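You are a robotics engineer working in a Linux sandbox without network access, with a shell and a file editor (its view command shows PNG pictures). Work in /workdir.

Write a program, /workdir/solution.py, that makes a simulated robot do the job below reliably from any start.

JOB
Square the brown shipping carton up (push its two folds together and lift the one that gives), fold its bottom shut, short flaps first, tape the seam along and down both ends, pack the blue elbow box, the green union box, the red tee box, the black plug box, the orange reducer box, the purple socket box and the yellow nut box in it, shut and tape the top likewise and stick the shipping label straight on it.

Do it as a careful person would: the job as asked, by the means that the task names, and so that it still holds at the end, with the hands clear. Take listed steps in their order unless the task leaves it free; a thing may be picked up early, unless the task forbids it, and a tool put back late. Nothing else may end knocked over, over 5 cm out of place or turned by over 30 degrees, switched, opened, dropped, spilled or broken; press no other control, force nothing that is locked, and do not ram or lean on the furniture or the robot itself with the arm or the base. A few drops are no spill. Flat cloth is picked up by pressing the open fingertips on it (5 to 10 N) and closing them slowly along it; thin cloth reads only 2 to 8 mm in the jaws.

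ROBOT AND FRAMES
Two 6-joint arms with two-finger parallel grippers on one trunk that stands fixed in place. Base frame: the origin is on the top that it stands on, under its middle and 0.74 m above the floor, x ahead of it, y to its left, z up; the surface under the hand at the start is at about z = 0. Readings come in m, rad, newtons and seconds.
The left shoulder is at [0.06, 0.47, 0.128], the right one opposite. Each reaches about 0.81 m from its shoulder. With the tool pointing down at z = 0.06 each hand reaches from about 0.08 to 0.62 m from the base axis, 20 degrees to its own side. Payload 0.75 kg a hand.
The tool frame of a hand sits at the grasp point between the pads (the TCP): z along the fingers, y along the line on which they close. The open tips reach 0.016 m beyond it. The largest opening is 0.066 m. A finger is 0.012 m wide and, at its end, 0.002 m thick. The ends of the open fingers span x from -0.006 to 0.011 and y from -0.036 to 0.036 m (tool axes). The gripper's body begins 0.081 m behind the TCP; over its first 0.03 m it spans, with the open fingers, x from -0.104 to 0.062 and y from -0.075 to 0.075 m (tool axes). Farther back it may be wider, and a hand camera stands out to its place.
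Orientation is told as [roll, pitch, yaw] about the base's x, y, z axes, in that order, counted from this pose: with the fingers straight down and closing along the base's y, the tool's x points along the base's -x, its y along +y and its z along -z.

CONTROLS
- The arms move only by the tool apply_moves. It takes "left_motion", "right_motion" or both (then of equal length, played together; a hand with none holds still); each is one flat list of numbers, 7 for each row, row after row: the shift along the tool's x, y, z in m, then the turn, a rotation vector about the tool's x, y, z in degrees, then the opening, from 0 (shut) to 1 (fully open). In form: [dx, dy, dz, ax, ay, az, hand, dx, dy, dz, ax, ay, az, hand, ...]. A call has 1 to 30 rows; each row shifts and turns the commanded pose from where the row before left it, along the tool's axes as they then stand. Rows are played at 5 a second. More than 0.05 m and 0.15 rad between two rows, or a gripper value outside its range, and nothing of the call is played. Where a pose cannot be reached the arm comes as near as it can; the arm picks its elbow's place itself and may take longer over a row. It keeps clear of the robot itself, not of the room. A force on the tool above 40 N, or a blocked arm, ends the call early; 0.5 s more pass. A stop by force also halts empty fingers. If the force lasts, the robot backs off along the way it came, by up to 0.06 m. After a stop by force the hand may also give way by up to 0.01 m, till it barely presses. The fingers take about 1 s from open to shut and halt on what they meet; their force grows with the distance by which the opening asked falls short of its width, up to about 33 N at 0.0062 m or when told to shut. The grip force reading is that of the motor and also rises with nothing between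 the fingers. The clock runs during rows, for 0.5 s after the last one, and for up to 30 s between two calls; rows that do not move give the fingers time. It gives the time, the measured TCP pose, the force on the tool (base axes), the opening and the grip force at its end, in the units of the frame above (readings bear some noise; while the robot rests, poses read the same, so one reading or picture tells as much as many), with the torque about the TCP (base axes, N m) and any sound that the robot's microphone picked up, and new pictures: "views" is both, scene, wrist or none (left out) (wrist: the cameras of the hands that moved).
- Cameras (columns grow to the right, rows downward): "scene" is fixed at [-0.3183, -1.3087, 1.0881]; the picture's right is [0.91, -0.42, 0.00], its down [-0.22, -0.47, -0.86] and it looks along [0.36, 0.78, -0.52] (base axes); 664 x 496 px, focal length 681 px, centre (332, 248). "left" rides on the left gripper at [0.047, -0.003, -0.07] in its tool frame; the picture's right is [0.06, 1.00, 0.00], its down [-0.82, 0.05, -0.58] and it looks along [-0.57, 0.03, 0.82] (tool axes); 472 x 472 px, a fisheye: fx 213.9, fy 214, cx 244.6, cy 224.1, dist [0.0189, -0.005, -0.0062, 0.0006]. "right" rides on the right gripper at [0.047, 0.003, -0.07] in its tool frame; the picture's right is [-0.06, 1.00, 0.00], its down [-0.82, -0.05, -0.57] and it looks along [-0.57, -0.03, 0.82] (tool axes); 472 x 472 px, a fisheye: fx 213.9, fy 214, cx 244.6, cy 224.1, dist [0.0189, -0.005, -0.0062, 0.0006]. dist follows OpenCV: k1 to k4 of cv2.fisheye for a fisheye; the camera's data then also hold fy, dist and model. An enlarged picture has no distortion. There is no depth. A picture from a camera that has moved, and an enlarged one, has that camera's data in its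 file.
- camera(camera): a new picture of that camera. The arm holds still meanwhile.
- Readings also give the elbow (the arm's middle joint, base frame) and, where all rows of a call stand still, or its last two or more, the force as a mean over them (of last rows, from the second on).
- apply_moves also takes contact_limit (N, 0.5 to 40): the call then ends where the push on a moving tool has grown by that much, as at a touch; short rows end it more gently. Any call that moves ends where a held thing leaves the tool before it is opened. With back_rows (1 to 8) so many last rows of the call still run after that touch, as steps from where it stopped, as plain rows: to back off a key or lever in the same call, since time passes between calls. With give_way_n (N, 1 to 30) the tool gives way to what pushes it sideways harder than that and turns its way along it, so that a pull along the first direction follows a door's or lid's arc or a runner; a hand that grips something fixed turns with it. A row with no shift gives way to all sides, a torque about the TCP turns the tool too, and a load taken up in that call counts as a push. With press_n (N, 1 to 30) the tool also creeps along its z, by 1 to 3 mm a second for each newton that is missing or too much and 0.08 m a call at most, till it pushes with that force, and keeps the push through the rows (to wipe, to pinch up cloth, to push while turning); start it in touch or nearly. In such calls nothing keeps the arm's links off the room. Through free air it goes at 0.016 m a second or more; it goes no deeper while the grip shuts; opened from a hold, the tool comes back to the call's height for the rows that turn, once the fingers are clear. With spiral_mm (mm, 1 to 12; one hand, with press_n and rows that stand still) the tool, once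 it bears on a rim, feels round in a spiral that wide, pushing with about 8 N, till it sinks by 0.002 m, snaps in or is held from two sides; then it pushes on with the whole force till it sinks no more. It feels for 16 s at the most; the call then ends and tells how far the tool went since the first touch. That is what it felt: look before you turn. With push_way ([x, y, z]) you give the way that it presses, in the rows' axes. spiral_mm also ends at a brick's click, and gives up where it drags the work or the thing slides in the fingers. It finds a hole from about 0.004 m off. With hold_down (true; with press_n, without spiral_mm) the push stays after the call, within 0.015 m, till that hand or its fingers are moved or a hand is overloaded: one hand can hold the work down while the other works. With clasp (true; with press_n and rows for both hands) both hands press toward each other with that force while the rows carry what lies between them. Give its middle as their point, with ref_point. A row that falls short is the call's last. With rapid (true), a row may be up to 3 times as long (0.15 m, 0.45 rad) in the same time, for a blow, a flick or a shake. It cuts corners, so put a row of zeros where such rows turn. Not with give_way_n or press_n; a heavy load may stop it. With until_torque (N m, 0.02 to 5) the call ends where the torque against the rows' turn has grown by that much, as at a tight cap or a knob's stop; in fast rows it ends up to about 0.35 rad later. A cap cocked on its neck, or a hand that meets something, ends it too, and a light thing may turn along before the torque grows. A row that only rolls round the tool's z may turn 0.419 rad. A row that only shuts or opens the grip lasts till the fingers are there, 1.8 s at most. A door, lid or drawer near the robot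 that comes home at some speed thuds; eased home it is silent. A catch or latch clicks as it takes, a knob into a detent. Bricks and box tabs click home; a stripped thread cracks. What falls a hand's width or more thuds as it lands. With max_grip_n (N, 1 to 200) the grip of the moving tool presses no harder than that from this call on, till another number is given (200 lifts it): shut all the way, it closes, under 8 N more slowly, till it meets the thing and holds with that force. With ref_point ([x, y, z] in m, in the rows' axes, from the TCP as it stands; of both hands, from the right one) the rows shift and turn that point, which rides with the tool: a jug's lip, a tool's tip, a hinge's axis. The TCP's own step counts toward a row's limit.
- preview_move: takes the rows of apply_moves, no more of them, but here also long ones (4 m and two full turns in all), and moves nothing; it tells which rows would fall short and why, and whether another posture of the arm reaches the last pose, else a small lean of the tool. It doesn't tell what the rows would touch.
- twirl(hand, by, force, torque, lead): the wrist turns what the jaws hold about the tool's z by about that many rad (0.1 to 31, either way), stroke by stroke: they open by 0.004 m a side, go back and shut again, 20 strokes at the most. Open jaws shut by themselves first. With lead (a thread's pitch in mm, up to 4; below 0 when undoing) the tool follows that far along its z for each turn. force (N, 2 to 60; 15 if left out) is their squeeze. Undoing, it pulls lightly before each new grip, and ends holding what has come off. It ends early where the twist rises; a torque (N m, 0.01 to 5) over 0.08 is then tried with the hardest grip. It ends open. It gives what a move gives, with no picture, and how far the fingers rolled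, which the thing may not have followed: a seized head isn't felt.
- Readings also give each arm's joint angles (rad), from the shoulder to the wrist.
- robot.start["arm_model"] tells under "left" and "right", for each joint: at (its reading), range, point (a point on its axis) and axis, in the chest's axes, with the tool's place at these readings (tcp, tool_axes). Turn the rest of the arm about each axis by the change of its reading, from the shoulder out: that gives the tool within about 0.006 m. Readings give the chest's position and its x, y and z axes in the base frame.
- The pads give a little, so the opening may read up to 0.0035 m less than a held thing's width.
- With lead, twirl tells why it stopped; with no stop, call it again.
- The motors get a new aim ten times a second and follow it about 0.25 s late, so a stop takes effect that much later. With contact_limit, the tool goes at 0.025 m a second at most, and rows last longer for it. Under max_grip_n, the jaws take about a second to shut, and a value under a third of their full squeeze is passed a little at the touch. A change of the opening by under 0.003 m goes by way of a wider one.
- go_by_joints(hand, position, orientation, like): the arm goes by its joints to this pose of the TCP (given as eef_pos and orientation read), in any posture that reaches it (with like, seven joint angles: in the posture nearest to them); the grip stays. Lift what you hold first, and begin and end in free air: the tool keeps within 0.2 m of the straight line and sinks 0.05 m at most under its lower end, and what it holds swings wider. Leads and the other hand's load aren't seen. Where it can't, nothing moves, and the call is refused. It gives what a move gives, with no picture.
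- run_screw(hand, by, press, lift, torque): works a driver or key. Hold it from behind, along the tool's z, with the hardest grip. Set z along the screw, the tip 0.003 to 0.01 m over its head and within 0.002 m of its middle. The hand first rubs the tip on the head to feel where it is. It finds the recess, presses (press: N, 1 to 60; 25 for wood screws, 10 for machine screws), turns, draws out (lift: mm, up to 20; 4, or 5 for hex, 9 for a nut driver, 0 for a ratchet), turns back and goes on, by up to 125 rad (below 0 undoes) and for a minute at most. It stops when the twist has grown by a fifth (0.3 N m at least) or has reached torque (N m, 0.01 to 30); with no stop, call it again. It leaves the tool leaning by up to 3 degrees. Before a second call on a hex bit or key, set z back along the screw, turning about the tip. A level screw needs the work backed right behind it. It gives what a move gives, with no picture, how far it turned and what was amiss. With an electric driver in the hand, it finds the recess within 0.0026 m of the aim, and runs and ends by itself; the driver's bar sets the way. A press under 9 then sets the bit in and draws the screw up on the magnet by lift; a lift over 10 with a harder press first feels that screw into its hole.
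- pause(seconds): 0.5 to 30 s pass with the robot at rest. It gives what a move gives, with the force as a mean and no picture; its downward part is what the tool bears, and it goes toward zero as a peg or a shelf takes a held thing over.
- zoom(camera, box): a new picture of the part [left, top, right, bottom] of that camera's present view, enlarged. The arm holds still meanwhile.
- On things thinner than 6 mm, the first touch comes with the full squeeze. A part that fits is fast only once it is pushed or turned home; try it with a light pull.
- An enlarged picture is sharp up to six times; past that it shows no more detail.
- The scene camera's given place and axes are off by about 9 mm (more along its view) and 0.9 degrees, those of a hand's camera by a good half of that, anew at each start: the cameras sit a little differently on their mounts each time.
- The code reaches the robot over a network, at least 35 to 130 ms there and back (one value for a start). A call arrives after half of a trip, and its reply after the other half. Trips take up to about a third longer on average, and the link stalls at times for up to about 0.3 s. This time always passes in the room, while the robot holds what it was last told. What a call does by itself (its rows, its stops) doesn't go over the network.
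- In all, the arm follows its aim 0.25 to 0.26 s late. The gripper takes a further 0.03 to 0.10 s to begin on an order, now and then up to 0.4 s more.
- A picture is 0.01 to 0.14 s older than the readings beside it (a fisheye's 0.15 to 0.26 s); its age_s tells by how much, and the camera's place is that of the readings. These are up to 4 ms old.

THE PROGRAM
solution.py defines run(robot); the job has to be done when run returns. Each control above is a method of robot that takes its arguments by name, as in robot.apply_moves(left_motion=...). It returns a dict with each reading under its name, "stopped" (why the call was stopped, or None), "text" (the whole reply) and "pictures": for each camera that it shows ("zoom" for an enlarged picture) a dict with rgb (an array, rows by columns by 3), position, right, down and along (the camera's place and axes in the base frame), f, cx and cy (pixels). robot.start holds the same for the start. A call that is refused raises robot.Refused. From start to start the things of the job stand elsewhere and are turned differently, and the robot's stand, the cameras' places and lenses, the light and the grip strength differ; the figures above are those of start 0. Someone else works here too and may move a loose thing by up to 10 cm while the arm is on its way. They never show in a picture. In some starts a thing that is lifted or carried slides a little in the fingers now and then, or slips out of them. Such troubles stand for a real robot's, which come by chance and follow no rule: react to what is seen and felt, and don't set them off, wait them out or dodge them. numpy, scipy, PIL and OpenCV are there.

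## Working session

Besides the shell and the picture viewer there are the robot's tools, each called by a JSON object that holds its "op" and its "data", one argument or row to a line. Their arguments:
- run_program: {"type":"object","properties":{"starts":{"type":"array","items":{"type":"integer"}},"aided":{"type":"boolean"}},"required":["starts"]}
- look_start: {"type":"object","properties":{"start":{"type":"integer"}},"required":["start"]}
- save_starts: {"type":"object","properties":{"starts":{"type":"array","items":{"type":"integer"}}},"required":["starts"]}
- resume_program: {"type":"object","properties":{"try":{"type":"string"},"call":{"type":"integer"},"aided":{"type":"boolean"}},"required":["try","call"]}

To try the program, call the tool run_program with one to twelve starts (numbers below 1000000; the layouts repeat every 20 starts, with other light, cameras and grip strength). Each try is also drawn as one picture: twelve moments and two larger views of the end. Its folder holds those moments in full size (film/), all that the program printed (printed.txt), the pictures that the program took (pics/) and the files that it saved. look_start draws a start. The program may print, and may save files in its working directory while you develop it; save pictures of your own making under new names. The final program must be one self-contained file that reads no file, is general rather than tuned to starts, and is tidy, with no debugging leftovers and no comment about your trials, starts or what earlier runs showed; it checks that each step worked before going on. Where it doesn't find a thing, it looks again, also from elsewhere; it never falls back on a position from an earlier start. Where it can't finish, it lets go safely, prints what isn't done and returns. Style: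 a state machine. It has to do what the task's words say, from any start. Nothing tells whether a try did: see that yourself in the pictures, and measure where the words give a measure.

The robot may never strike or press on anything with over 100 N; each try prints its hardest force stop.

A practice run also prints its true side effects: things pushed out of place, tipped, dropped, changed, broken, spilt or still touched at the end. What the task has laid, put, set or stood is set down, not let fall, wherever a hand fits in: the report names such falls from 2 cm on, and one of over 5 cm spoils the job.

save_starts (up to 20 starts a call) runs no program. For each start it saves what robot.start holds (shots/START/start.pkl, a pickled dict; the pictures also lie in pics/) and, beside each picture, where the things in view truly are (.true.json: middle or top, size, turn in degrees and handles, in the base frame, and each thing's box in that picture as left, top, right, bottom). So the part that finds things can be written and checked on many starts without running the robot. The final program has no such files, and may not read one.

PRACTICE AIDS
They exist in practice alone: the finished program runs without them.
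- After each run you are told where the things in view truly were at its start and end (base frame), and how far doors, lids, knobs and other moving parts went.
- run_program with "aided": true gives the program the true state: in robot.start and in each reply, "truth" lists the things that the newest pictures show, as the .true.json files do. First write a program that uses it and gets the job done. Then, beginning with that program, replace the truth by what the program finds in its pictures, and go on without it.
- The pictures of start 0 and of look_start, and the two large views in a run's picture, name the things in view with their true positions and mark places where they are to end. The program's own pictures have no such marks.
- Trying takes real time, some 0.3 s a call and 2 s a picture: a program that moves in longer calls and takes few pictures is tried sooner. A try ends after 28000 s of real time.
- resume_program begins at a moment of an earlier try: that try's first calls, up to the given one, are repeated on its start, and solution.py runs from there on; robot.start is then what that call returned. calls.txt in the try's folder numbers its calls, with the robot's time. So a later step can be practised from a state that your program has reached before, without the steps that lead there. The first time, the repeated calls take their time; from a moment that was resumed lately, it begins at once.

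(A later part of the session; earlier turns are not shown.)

```bash
cd /workdir && cat src/y_job.py && wc -l src/*.py
```

```text
# ---------------------------------------------------------------- the job

class Job(Labelling):
    """A state machine: each state does one step, checks it, and names the next state."""

    TRIES = 5

    def __init__(self, robot):
        super().__init__(robot)
        self.state, self.failures, self.rounds = "survey", collections.Counter(), 0
        self.side, self.taped, self.dropped = "bottom", set(), set()
        self.packed, self.goal_place = self.eyes.stowed, WORK_PLACE
        self.gun_home = self.gun_left_at = None

    def do_survey(self):
        self.survey()
        return "make_room"

    def do_make_room(self):
        self.goal_place = self.best_place(("fold", "tape"), False, boxes=())
        self.make_room()
        return "square"

    def do_square(self):
        if self.belief["carton"][SKEW] < SQUARE_ENOUGH * DEG:
            self.square()
        return "stand_up"

    def do_stand_up(self):
        if abs(self.belief["carton"][4]) > 10 * DEG:
            self.stand_up()
        return "fold"

    def do_fold(self):
        self.rounds += 1
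        if self.rounds > 14:
            raise Trouble("the flaps do not stay folded")
        if self.folded():
            self.suit_carton_to("tape")
            return "take_gun"
        self.suit_carton_to("fold", "tape")
        self.fold_next(self.rounds)
        return "fold"

    def do_take_gun(self):
        self.pick_gun()
        return "return_gun" if self.side in self.taped else "tape"

    def do_tape(self):
        if "gun" not in self.belief.holder:
            return "take_gun"
        self.tape()
        self.taped.add(self.side)
        return "return_gun"

    def do_return_gun(self):
        if "gun" not in self.belief.holder:
            return "take_gun"
        self.put_gun_back()
        return "check_tape"

    def do_check_tape(self):
        if not self.tape_holds():
            self.taped.discard(self.side)
            self.eyes.sealed = False
            raise Trouble("the tape has gaps", then="fold")
        return "turn_over" if self.side == "bottom" else "take_label"

    def do_turn_over(self):
        if not self.upright():
            self.goal_place = self.best_place(("fold", "tape"), True)
            self.carry_carton((1, -1))
            return "turn_over"
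        self.side, self.rounds, self.eyes.sealed = "top", 0, False
        self.eyes.floors = (0, CARTON_FLOOR, CARTON_FLOOR + BOX_SIZE[2])
        return "splay"

    def do_splay(self):
        self.suit_carton_to("fold", "tape")
        self.bend_long(-85, SPLAYED, hold=10)
        if self.folds()[0].max() > -30:
            raise Trouble("the long flaps do not stay open")
        self.rest("right")
        return "pack"

    def do_pack(self):
        name = next((name for name in BOXES if name not in self.packed), None)
        if name is None:
            self.belief.absent.update(BOXES)
            return "fold"
        if not self.in_carton(name):
            self.pack_box(name)
        if self.in_carton(name):
            self.packed.append(name)
            self.failures.pop(self.task(), None)
        return "pack"

    def do_take_label(self):
        self.pick_label()
        return "stick_label"

    def do_stick_label(self):
        self.stick_label()
        return "finish"

    def do_finish(self):
        self.rest(*HANDS)
        self.inspect("label")
        self.rest(*HANDS)
        return "done"

    def task(self):
        return f"{self.state} ({self.side})"

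    def lose(self, name):
        """A thing has fallen; it may lie anywhere, any way up."""
        hand = self.belief.holder[name]
        self.belief.let_go(name, JUST_FOUND)
        self.belief[name][2] = min(self.belief[name][2], 0.03)
        self.dropped.add(name)
        self.eyes.unsure.add(name)
        self.eyes.tumbled.add(name)
        self.arms.grip(**{hand: FULL_OPENING})

    def recover(self):
        """Get the hands clear after trouble, and doubt what they may have pushed."""
        for h in HANDS:
            if not self.belief.held_by(h) and self.arms.width(h) > self.arms.opening[h] + 0.0015:
                self.arms.grip(**{h: self.arms.width(h) + 0.015})
        for h in HANDS:
            if Room(self.arms, h).gaps(self.arms.posture(h))[0] < 0.02:
                self.withdraw(h)
        if "carton" in self.belief:
            self.belief.loosen("carton", carton_noise(0.005, 3))
            self.eyes.unsure.add("carton")

    def step(self):
        try:
            if "carton" in self.eyes.unsure and self.state != "survey":
                self.inspect("carton", [h for h in HANDS if not self.belief.held_by(h)], self.eyes.doubts)
            self.state = getattr(self, "do_" + self.state)()
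        except (Trouble, self.robot.Refused) as trouble:
            self.failures[self.task()] += 1
            print(f"{self.task()}: {trouble}")
            if isinstance(trouble, Slipped):
                self.lose(trouble.name)
            self.recover()
            self.state = getattr(trouble, "then", None) or self.state
            if self.failures[self.task()] >= self.TRIES:
                print("Not done:", self.state)
                self.state = "done"

    def run(self):
        while self.state != "done":
            self.step()


def run(robot):
    Job(robot).run()
   105 src/a_geometry.py
   117 src/b_arm.py
   171 src/c_things.py
   170 src/d_belief.py
   386 src/e_view.py
   404 src/f_arms.py
   204 src/g_eyes.py
   192 src/h_handwork.py
    83 src/i_survey.py
   209 src/j_boxes.py
   240 src/k_squaring.py
   212 src/l_flaps.py
   184 src/m_tape.py
   101 src/n_turning.py
    61 src/o_packing.py
    77 src/p_label.py
   159 src/y_job.py
   188 src/z_dev.py
  3263 total
```

```bash
cd /workdir
cat src/h_handwork.py src/f_arms.py
```

```text
# ---------------------------------------------------------------- what all the skills share

BENCH_MIDDLE = np.array([0.3, 0.0, 0.0])


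def vantage(target, azimuth, pitch, distance, roll=0.0, opening=FULL_OPENING):
    """The pose from which a hand's camera sees a point just clear of the fingers."""
    sight = heading(azimuth, pitch)
    R = rot(sight * roll * DEG) @ frame(sight, heading(azimuth + 90)) @ turn(1, 15 * DEG)
    return Pose(target - distance * sight - R @ CAMERA_AT["left"], R, opening)


def rolled(R, flip):
    return R @ HALF_ROLL if flip else R


class Script:
    """Named stages of poses for one or both hands."""

    def __init__(self, arms, stages, variants):
        self.arms, self.stages, self.variants = arms, stages, variants

    def run(self, *names, step=0.012, slack=None, must=True):
        """Play stages; slack is how far a hand may be held back at the end of each before it counts as jammed."""
        for name in names:
            paths = {h: stages[name] for h, stages in self.stages.items() if stages.get(name)}
            self.arms.follow(step=step, must=must, **paths)
            if slack and max(norm(self.arms.held_back(h)) for h in paths) > slack:
                raise Trouble(f"a hand jammed at '{name}'")

    def run_until(self, name, sound, step=0.012):
        """Play one hand's stage, pose by pose, till a sound has been heard. Tells whether it has."""
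        for hand, stages in self.stages.items():
            for pose in stages.get(name, ()):
                if sound not in self.arms.heard:
                    self.arms.follow(step=step, **{hand: [pose]})
        return sound in self.arms.heard


class Handwork:
    def __init__(self, robot):
        self.robot, self.belief = robot, Belief()
        self.arms = Arms(robot, self.belief)
        self.eyes = Eyes(robot, self.arms)

    def open_to(self, openings):
        changed = {h: opening for h, opening in openings.items()
                   if abs(opening - self.arms.opening[h]) > 0.001 and not self.belief.held_by(h)}
        if changed:
            self.arms.grip(**changed)

    def go(self, choices):
        """Travel to the first poses of the choices. An idle arm that is in the way steps aside."""
        self.open_to({h: choice.option[1][0].opening for h, choice in choices.items()})
        pace = 0.6 if "gun" in self.belief.holder or "label" in self.belief.holder else 1.0
        goals = {h: choice.start for h, choice in choices.items()}
        for h, choice in choices.items():
            if OTHER[h] not in choices:
                room = Room(self.arms, h)
                if ball_gaps(room.balls(choice.postures, choice.openings), room.other).min() < 0.05:
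                    self.rest(OTHER[h])
        try:
            self.arms.travel(pace, **goals)
        except NoPath:
            self.rest(*HANDS)
            self.arms.travel(pace, **goals)

    def rest(self, *hands):
        """Bring hands out of the way, each over its own side of the bench."""
        for h in hands:
            spots = [(0.01 * k, [Pose(np.array([x, y * SIDE[h], z]), turn(1, -lean * DEG) @ FINGERS_DOWN, self.arms.opening[h])])
                     for k, (z, x, y, lean) in enumerate(itertools.product((0.24, 0.3), (0.36, 0.3), (0.42, 0.36), (20, 45)))]
            choice = self.arms.choose({h: spots}, other=False)[h]
            self.arms.travel(0.6 if self.belief.held_by(h) else 1.0, **{h: choice.start})

    def face(self, target, hands, attempt=0, distance=0.3, pitch=45):
        """Turn hand cameras on a point, from another side at each attempt."""
        options = {}
        for h in hands:
            bearing = azimuth_of(target - SHOULDER[h]) + (0, 30, -30, 55)[attempt % 4] * SIDE[h]
            options[h] = [(abs(aside) / 200 + abs(steeper) / 150 + abs(share - 1),
                           [vantage(target, bearing + aside, min(88, pitch + steeper), share * distance)])
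                          for aside in (0, -25, 25, -55, 55) for steeper in (0, 15, -15, 35) for share in (1, 0.8, 1.2)]
        self.go(self.arms.choose(options, other=False))

    def glance(self, name, hands, guesses=()):
        """Look at a thing from where the hands are, and with the scene camera."""
        radius = 0.24 if name in ("carton", "gun") else 0.14
        views = [self.eyes.look(h) for h in hands] + [self.eyes.close_up(self.belief.pose(name)[0], radius)]
        return self.eyes.study(views, guesses=guesses)

    def inspect(self, name, hands=HANDS, guesses=(), pitch=45):
        """Step back and look a thing over; if it does not show, look from elsewhere."""
        for attempt in range(4):
            target = self.belief.pose(name)[0]
            self.face(target + 0.3 * target[2] * Z, hands, attempt, pitch=pitch)
            match = self.glance(name, hands, guesses)
            if match.confirms(name):
                return match
            self.eyes.tumbled.add(name)
            if name != "carton" and attempt and self.search(name):
                return self.glance(name, hands)
        raise Trouble(f"the {name} is not to be seen")

    def search(self, name):
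        """Look the whole bench over for a thing."""
        spots = [np.array([x, y, 0.0]) for y in (0.38, 0.15, -0.2, -0.42) for x in (0.08, 0.25, 0.48)]
        usual = self.belief.pose(name)[0] if name in self.belief else np.array([0.3, 0.35 if name in BOXES else -0.3, 0])
        if self.seen(name, "scene"):
            return True
        for spot in sorted(spots, key=lambda spot: norm(spot - usual)):
            hand = "left" if spot[1] > 0 else "right"
            hand = OTHER[hand] if self.belief.held_by(hand) else hand
            try:
                self.face(spot, [hand], pitch=60)
            except Trouble:
                continue
            if self.seen(name, hand):
                return True
        return False

    def seen(self, name, camera):
        views = [self.eyes.look(camera)]
        return self.eyes.seek(name, views) and self.eyes.study(views).confirms(name)

    def options(self, maker, variants):
        """Options for Arms.choose from a maker of stages; the two hands' stages are padded to equal length."""
        made = {h: [(cost, maker(h, *variant), variant) for cost, *variant in variants[h]] for h in variants}
        samples = [made[h][0][1] for h in made]
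        lengths = {name: max(len(stages.get(name, ())) for stages in samples) for name in max(samples, key=len)}

        def flatten(stages):
            poses = []
            for name, length in lengths.items():
                poses += stages.get(name, [])
                poses += poses[-1:] * (length - len(stages.get(name, ())))
            return poses

        return {h: [(cost, flatten(stages), variant) for cost, stages, variant in made[h]] for h in made}

    def score(self, maker, variants, ignore=(), touch=()):
        """How well the best of the variants suits the arms; -1 if none does."""
        try:
            return min(choice.score for choice in self.arms.choose(self.options(maker, variants), ignore, touch, False).values())
        except Trouble:
            return -1

    def easiest(self, maker, alternatives, ignore=(), touch=()):
        return max(alternatives, key=lambda variants: self.score(maker, variants, ignore, touch))

    def script(self, maker, variants):
        return Script(self.arms, {h: maker(h, *variant) for h, variant in variants.items()}, variants)

    def prepare(self, name, maker, variants, ignore=(), touch=None):
        """Choose how the hands work on a thing, go to the first poses, and aim anew after a last look.

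        The maker gives a hand's stages for a variant; variants lists (cost, *variant) for each hand.
        """
        for _ in range(4):
            choices = self.arms.choose(self.options(maker, variants), ignore, touch or [name], other=False)
            self.go(choices)
            self.glance(name, list(variants))
            if name in self.eyes.unsure:
                self.inspect(name, list(variants))
                continue
            script = self.script(maker, {h: choice.option[2] for h, choice in choices.items()})
            if all(steps_between(choice.option[1][0], script.stages[h]["hover"][0], 0.02, 8 * DEG) == 1
                   for h, choice in choices.items()):
                return script
        raise Trouble(f"the {name} does not stay in one place")

    def withdraw(self, hand, distance=0.07):
        """Draw a hand back from whatever it is at, by the first way that the arm can go."""
        pose = self.arms.pose(hand)
        back = -pose.R[:, 2]
        for share, way in itertools.product((1, 0.5), (back + 0.7 * Z, Z, back)):
            try:
                return self.arms.follow(must=False, **{hand: [Pose(pose.p + share * distance * unit(way))]})
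            except Trouble:
                continue
        return False

    def bear_down(self, hands, depth, least=0.012):
        """Lower fingertips that are near a surface until their aim lies this deep in it."""
        for _ in range(4):
            lacking = {h: depth - self.arms.held_back(h)[2] for h in hands}
            if max(abs(value) for value in lacking.values()) < 0.0013:
                return
            self.arms.follow(step=0.004, **{h: [Pose(self.arms.pose(h).p - np.clip(value, -least, least) * Z)]
                                            for h, value in lacking.items()})


# ---------------------------------------------------------------- moving the arms

Pose = collections.namedtuple("Pose", "p R opening", defaults=(None, None, None))
TIP_AT = np.array([0.003, 0, TIP])
GUN_FLATNESS = 0.48  # carried flatter than this, the gun twists out of true by its own weight


def tip_pose(point, R, opening=None):
    """The pose that brings the middle of the fingertips to a point."""
    return Pose(point - R @ TIP_AT, R, opening)


def between(a, b, t):
    return Pose(a.p + t * (b.p - a.p), a.R @ rot(t * rotvec(a.R.T @ b.R)), b.opening)


def steps_between(a, b, step, angle):
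    return max(1, int(np.ceil(max(norm(b.p - a.p) / step, norm(rotvec(a.R.T @ b.R)) / angle) - 1e-6)))


def joint_leg(a, b, step):
    """Postures from a to b; where the wrist straightens, it alone moves, since its roll is not defined there."""
    corners = [a, b]
    if a[4] * b[4] < 0:
        straight, bend = a + (b - a) * a[4] / (a[4] - b[4]), np.eye(6)[4] * np.sign(a[4])
        corners = [a, straight + min(0.2, abs(a[4])) * bend, straight - min(0.2, abs(b[4])) * bend, b]
    parts = [np.linspace(u, v, int(np.abs((v - u) * [2, 2, 1.7, 0.9, 1, 0.7]).max() / step) + 2)[1:]
             for u, v in zip(corners, corners[1:])]
    return np.vstack(parts)


class Room:
    """What one arm has to keep clear of."""

    def __init__(self, arms, hand, ignore=(), touch=(), other=True):
        """Things, or (thing, part) pairs, can be ignored; those to touch concern all but the fingers and their load."""
        belief, self.hand = arms.belief, hand
        self.opening = max(arms.opening[hand], arms.width(hand))
        self.carried, self.base = arms.carried(hand), belief.base(hand)
        solids, self.touched = ARM_BASE[hand] + ARM_BASE[OTHER[hand]] + POLE + arms.keep_out, []
        for name in belief.things():
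            if name not in belief.holder and name not in ignore:
                own = [solid for i, solid in enumerate(belief.solids([name])) if (name, i) not in ignore]
                self.touched += range(len(solids), len(solids) + len(own)) if name in touch else []
                solids = solids + own
        self.halves = np.array([solid.half for solid, _, _ in solids])
        self.axes = np.hstack([R for _, R, _ in solids])
        self.origins = np.concatenate([p @ R for _, R, p in solids])
        self.walls, self.has_gun = arms.walls, belief.held_by(hand) == "gun"
        self.other = arms.balls(OTHER[hand])[None] if other else None

    def balls(self, q, opening=None):
        balls = arm_balls(self.hand, q, self.opening if opening is None else opening, self.carried)
        balls[..., :3] = balls[..., :3] @ self.base[0].T + self.base[1]
        return balls

    def gaps(self, q, opening=None, on_bench=False):
        """The least free space round the arm in each of an array of true postures."""
        balls = self.balls(q, opening)
        centres, radii = balls[..., :3], balls[..., 3]
        outside = np.abs(centres @ self.axes - self.origins).reshape(*radii.shape, -1, 3) - self.halves
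        gaps = np.linalg.norm(np.maximum(outside, 0), axis=3) + np.minimum(outside.max(axis=3), 0) - radii[..., None]
        gaps[:, :UPPER_BALLS, :len(ARM_BASE[self.hand])] = 1
        gaps[:, :, :2 * len(ARM_BASE[self.hand]) + len(POLE)] -= 0.008
        gaps[:, FINGERS, self.touched] = gaps[:, LOAD, self.touched] = 1
        above = centres[..., 2] - radii
        if on_bench:
            above[:, FINGERS] = above[:, LOAD] = 1
        least = [gaps.min(axis=(1, 2)), above.min(axis=1),
                 ((self.walls - centres[..., :2]).min(axis=2) - radii).min(axis=1),
                 ball_gaps(balls[:, :ARM_BALLS - 2], balls[:, ARM_BALLS:])]
        if self.has_gun and not on_bench:
            flatness = np.abs(unit(centres[:, -1] - centres[:, -2])[:, 2])
            least.append(0.022 + 0.15 * (GUN_FLATNESS - flatness))
        if self.other is not None:
            least.append(ball_gaps(balls, self.other))
        return np.min(least, axis=0)

    def route(self, start, goal, rng):
        """Corners of a clear path in joint space (a two-sided random tree, then shortened), or None."""
        end_gaps = self.gaps(np.array([start, goal]))

        def clear(a, b):
            q = joint_leg(a, b, 0.07)
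            needed = np.minimum.reduce([np.full(len(q), 0.022)] + [
                gap - 0.002 + 0.03 * np.abs(q - end).max(axis=1) for end, gap in zip((start, goal), end_gaps)])
            return all((self.gaps(q[k::3]) >= needed[k::3]).all() for k in range(min(3, len(q))))

        def branch(tree, k):
            return (branch(tree, tree[k][1]) if k else []) + [tree[k][0]]

        def nearest(tree, q):
            return int(np.argmin([np.abs(node - q).sum() for node, _ in tree]))

        if clear(start, goal):
            return [start, goal]
        trees = [[(start, 0)], [(goal, 0)]]
        for k in range(700):
            tree, far = trees[k % 2], trees[1 - k % 2]
            aim = start + (goal - start) * rng.random() + rng.normal(size=6) * [0.5, 0.4, 0.4, 0.7, 0.7, 0.9] * (0.6 + k / 250)
            parent = nearest(tree, aim)
            stride = aim - tree[parent][0]
            q = tree[parent][0] + stride * min(1, rng.choice([0.25, 0.6, 1.5]) / np.abs(stride).max())
            if joint_margin(q) < 0.08 or q[2] < 0.35 or abs(q[4]) < 0.2 or not clear(tree[parent][0], q):
                continue
            tree.append((q, parent))
            joint = nearest(far, q)
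            if clear(q, far[joint][0]):
                path = branch(tree, len(tree) - 1) + branch(far, joint)[::-1]
                return self.shorten(path[::-1] if k % 2 else path, clear)
        return None

    @staticmethod
    def shorten(path, clear):
        short, i = [path[0]], 0
        while i < len(path) - 1:
            i = next(j for j in range(len(path) - 1, i, -1) if j == i + 1 or clear(path[i], path[j]))
            short.append(path[i])
        for _ in range(2):
            for i in range(1, len(short) - 1):
                q = (2 * short[i] + short[i - 1] + short[i + 1]) / 4
                if abs(q[4]) > 0.2 and clear(short[i - 1], q) and clear(q, short[i + 1]):
                    short[i] = q
        return short


Choice = collections.namedtuple("Choice", "score start postures openings option")


class Arms:
    """Moves the true hands: the reading errors and the joints' lag are allowed for."""

    def __init__(self, robot, belief):
        self.robot, self.belief, self.reply = robot, belief, robot.start
        self.rng = np.random.default_rng(0)
        self.walls, self.keep_out = np.array([0.665, 0.585]), []
        self.opening = {h: min(FULL_OPENING, self.reply[h + "_width"]) for h in HANDS}
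        self.command, self.aim, self.way, self.adrift = {}, {}, {}, set()
        self.heard, self.held_width = "", {}
        self.take(self.reply)
        for h in HANDS:
            self.start_from_reading(h)

    def take(self, reply):
        self.reply = {k: v for k, v in reply.items() if k != "pictures"}
        self.heard += reply.get("text") or ""
        for h in HANDS:
            joints = read_joints(reply, h)
            exact = inverse(h, *read_pose(reply, h), joints)
            self.belief.note_posture(h, joints if exact is None or np.abs(exact - joints).max() > 0.02 else exact)
            self.belief.set(h + " fingers", [max(0, reply[h + "_width"])], [0.0003])

    def settle(self, hand, picture):
        """A hand camera's picture tells where the arm has come to rest."""
        R = frame(picture["along"], np.array(picture["down"], float)) @ CAMERA_AXES[hand].T
        q = inverse(hand, np.array(picture["position"]) - R @ CAMERA_AT[hand], R, self.belief.read[hand])
        if q is not None and np.abs(q - self.belief.read[hand]).max() < 0.2:
            self.belief.note_posture(hand, q)

    def start_from_reading(self, hand):
        self.command[hand] = read_pose(self.reply, hand)
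        self.aim[hand], self.way[hand] = self.belief.read[hand].copy(), np.zeros(6)
        self.adrift.add(hand)

    def width(self, hand):
        return self.reply[hand + "_width"]

    def posture(self, hand):
        """The true posture that an arm aims at."""
        return self.aim[hand] + self.belief.joint_error(hand, self.aim[hand])

    def pose_of(self, hand, q):
        p, R = forward(hand, q)
        base_R, base_p = self.belief.base(hand)
        return Pose(base_R @ p + base_p, base_R @ R, self.opening[hand])

    def pose(self, hand):
        return self.pose_of(hand, self.posture(hand))

    def held_back(self, hand):
        """Where the TCP is less where it aims: a few millimetres in free air, more against something."""
        return forward(hand, self.belief.read[hand])[0] - forward(hand, self.aim[hand])[0]

    def postures_for(self, hand, pose):
        base_R, base_p = self.belief.base(hand)
        return postures(hand, (pose.p - base_p) @ base_R, base_R.T @ pose.R)

    def solve(self, hand, pose, near):
        q = min(self.postures_for(hand, pose), key=lambda q: np.abs(q - near).sum(), default=None)
        return None if q is None or np.abs(q - near).max() > 1.6 else q

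    def carried(self, hand):
        """Balls round what a hand holds, in its tool frame."""
        balls = []
        for name, holder in self.belief.holder.items():
            if holder == hand and name in CARRIED_BALLS:
                state, own = self.belief[name], CARRIED_BALLS[name]
                balls.append(np.column_stack([state[:3] + own[:, :3] @ attitude(state).T, own[:, 3]]))
        return balls

    def balls(self, hand):
        balls = arm_balls(hand, self.belief.true_joints(hand), self.width(hand), self.carried(hand))[0]
        base_R, base_p = self.belief.base(hand)
        balls[:, :3] = balls[:, :3] @ base_R.T + base_p
        return balls

    def limit_margin(self, hand, q):
        """Room to the joints' limits and to a stretched elbow, for true postures."""
        q = np.atleast_2d(q) - self.belief[hand][OFFSET]
        return min(joint_margin(q).min(), q[:, 2].min() - 0.3)

    def rate(self, hand, options, room, least=0.001):
        """All usable ways to play one of the options (cost, poses, ...), the best first."""
        choices, here = [], self.posture(hand)
        for option in options:
            cost, poses = option[:2]
            openings = np.array([pose.opening or 0.0 for pose in poses])
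            if self.belief.held_by(hand):
                openings = np.maximum(openings, self.width(hand))
            for start in self.postures_for(hand, poses[0]):
                path = [start]
                for pose in poses[1:]:
                    path.append(self.solve(hand, pose, path[-1]))
                    if path[-1] is None:
                        break
                else:
                    path = np.array(path)
                    margin = min(self.limit_margin(hand, path), np.abs(path[:, 4]).min() - 0.06)
                    gap = room.gaps(path, openings, on_bench=True).min() if margin > 0.03 else -1
                    if gap > least:
                        score = min(margin / 0.2, gap / 0.02, 1) - cost - 0.01 * np.abs(start - here).sum()
                        choices.append(Choice(score, start, path, openings, option))
        return sorted(choices, key=lambda choice: -choice.score)

    def choose(self, options, ignore=(), touch=(), other=True):
        """The best choice for each hand that has options; two hands' poses are paired off and must stay apart."""
        rooms = {h: Room(self, h, ignore, touch, other=other and len(options) == 1) for h in options}
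        choices = {h: self.rate(h, options[h], rooms[h])[:10] for h in options}
        for h in options:
            if not choices[h]:
                raise Trouble(f"the {h} arm has no way to do this")
        if len(options) == 1:
            return {h: choices[h][0] for h in options}
        pairs, solid = [], slice(LOAD.start if "label" in self.belief.holder else None)
        for pair in itertools.product(*(choices[h] for h in HANDS)):
            gap = ball_gaps(*(rooms[h].balls(c.postures, c.openings)[:, solid] for h, c in zip(HANDS, pair))).min()
            if gap > 0:
                scores = [c.score for c in pair]
                pairs.append((min(scores) + 0.3 * max(scores) + 0.6 * min(1, gap / 0.015), pair))
        if not pairs:
            raise Trouble("the arms have no way to do this together")
        return dict(zip(HANDS, max(pairs, key=lambda scored: scored[0])[1]))

    def play(self, plans, **options):
        """Run rows of (true posture, opening) for one or both hands. Tells whether they ran to their end."""
        count = max(len(plan) for plan in plans.values())
        rows, ways = [], {h: self.way[h] for h in plans}
        last = {h: (Pose(*self.command[h]), self.aim[h]) for h in plans}
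        for k in range(count):
            row = {}
            for h, plan in plans.items():
                q, opening = plan[min(k, len(plan) - 1)]
                aim = q - self.belief.joint_error(h, q - self.belief[h][OFFSET])
                ways[h] = np.clip(ways[h] + (aim - last[h][1]) / 0.002, -1, 1)
                lag = joint_lag(gravity_torques(h, aim, self.belief.load[h]), ways[h])
                row[h] = Pose(*forward(h, aim - lag), opening), aim, ways[h]
            parts = max(steps_between(last[h][0], row[h][0], 0.047, 0.145) for h in plans)
            rows += [{h: (between(last[h][0], row[h][0], i / parts), *row[h][1:]) for h in plans}
                     for i in range(1, parts + 1)]
            last = row
        for first in range(0, len(rows), 30):
            motions = {h + "_motion": [] for h in plans}
            for row in rows[first:first + 30]:
                for h, (pose, self.aim[h], self.way[h]) in row.items():
                    p, R = self.command[h]
                    numbers = np.r_[(pose.p - p) @ R, rotvec(R.T @ pose.R) / DEG, np.clip(pose.opening / FULL_OPENING, 0, 1)]
                    motions[h + "_motion"] += np.round(numbers, 7).tolist()
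                    self.command[h], self.opening[h] = pose[:2], pose.opening
            self.take(self.robot.apply_moves(views="none", **motions, **options))
            astray = [h for h in plans if norm(self.held_back(h)) > 0.06
                      or np.abs(self.belief.read[h] - self.aim[h]).max() > 0.6]
            if self.reply["stopped"] or astray:
                for h in plans:
                    self.start_from_reading(h)
                self.check_loads()
                return False
        self.check_loads()
        return True

    def hold(self, name, hand, spread):
        self.belief.take_up(name, hand, spread)
        self.held_width[hand] = self.width(hand)

    def check_loads(self):
        for h in HANDS:
            name = self.belief.held_by(h)
            if name and self.width(h) < self.held_width[h] - 0.012:
                raise Slipped(name)

    def follow(self, step=0.02, must=True, **paths):
        """Move on straight lines through true poses; both hands' lists are played stage by stage together."""
        now = {h: self.pose(h) for h in paths}
        near = {h: self.posture(h) for h in paths}
        plans = {h: [] for h in paths}
        for stage in itertools.zip_longest(*paths.values(), fillvalue=Pose()):
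            goals = {h: Pose(*(old if new is None else new for old, new in zip(now[h], pose)))
                     for h, pose in zip(paths, stage)}
            count = max(steps_between(now[h], goals[h], step, 0.04 + 3.5 * step) for h in paths)
            for h in paths:
                for i in range(1, count + 1):
                    pose = between(now[h], goals[h], i / count)
                    near[h] = self.solve(h, pose, near[h])
                    if near[h] is None or joint_margin(near[h] - self.belief[h][OFFSET]) < 0.012:
                        raise Trouble(f"the {h} arm cannot follow the path")
                    plans[h].append((near[h], pose.opening))
            now = goals
        done = self.play(plans)
        if must and not done:
            raise Trouble("a move was stopped: " + str(self.reply["stopped"]))
        return done

    def grip(self, **openings):
        self.play({h: [(self.posture(h), opening)] * 2 for h, opening in openings.items()})

    def pause(self, seconds):
        self.take(self.robot.pause(seconds=seconds))

    def regain(self, hand):
        """After a stop the robot's own aim is not known exactly; this sets it anew."""
        q = self.aim[hand]
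        p, R = forward(hand, q - joint_lag(gravity_torques(hand, q, self.belief.load[hand]), np.zeros(6)))
        state = as_state(p, R @ FINGERS_DOWN)
        like = np.insert(q * ([-1, 1, 1, -1, 1, -1] if hand == "left" else 1), 2, 0)
        try:
            self.take(self.robot.go_by_joints(hand=hand, position=p.tolist(), orientation=state[[4, 5, 3]].tolist(),
                                              like=like.tolist()))
        except self.robot.Refused:
            return
        self.command[hand] = p, R
        self.adrift.discard(hand)
        if self.reply["stopped"]:
            self.start_from_reading(hand)

    def rows_along(self, hand, path, pace):
        dense = np.vstack([path[:1]] + [joint_leg(a, b, 0.02) for a, b in zip(path, path[1:])])
        elbow, _, tcp, frames = links(hand, dense)
        turned = np.linalg.norm(np.diff(frames[5], axis=0), axis=(1, 2)) / np.sqrt(2)
        effort = np.max([np.linalg.norm(np.diff(tcp, axis=0), axis=1) / 0.04, turned / 0.135,
                         np.abs(np.diff(dense, axis=0)).max(axis=1) / 0.19], axis=0) / pace
        clock = np.r_[0, np.cumsum(effort)]
        count = int(clock[-1]) + 2
        speed = np.minimum(1, np.minimum(np.arange(count), np.arange(count)[::-1]) * 0.6 + 0.5)
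        times = np.cumsum(speed) / speed.sum() * clock[-1]
        return np.column_stack([np.interp(times, clock, column) for column in dense.T])

    def travel(self, pace=1.0, ignore=(), **goals):
        """Bring one or both arms to true postures by planned paths that touch nothing."""
        for attempt in range(3):
            for h in goals:
                if h in self.adrift and Room(self, h, ignore).gaps(self.posture(h))[0] > 0.012:
                    self.regain(h)
            if all(self.run_plan(plan) for plan in self.plan(goals, pace, ignore)):
                short = [h for h in goals if norm(self.held_back(h)) > 0.012 + 0.03 * self.belief.load[h]]
                if not short:
                    return
                for h in short:
                    self.start_from_reading(h)
        raise Trouble("an arm did not arrive")

    def run_plan(self, plan):
        """Play rows of postures. Arms that meet something go back a little the way they came."""
        plan = {h: np.vstack([self.posture(h), rows]) for h, rows in plan.items()}
        done = self.play({h: [(q, self.opening[h]) for q in rows[1:]] for h, rows in plan.items()})
        stopped = self.reply["stopped"]
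        if stopped:
            reached = {h: np.abs(rows - self.posture(h)).sum(axis=1).argmin() for h, rows in plan.items()}
            self.play({h: [(q, self.opening[h]) for q in plan[h][:max(k, 1)][::-1][:4]] for h, k in reached.items()})
            if "upper arm" in stopped:
                self.walls[1] -= 0.01
            raise Trouble("an arm met something on its way")
        return done

    def plan(self, goals, pace, ignore):
        """Rows for the arms in turn, or for both at once where they stay well apart."""
        for order in itertools.permutations(goals):
            plans, rooms = {}, {}
            for h in order:
                rooms[h] = Room(self, h, ignore)
                if plans:
                    rooms[h].other = rooms[OTHER[h]].balls(goals[OTHER[h]])
                path = rooms[h].route(self.posture(h), goals[h], self.rng)
                if path is None:
                    break
                plans[h] = self.rows_along(h, np.array(path), pace)
            else:
                if len(plans) == 2:
                    k = np.arange(max(len(rows) for rows in plans.values()))
                    gaps = ball_gaps(*(rooms[h].balls(plans[h][np.minimum(k, len(plans[h]) - 1)]) for h in HANDS))
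                    if gaps.min() >= min(0.04, gaps[0], gaps[-1]):
                        return [plans]
                return [{h: plans[h]} for h in order]
        raise NoPath("no clear path")
```

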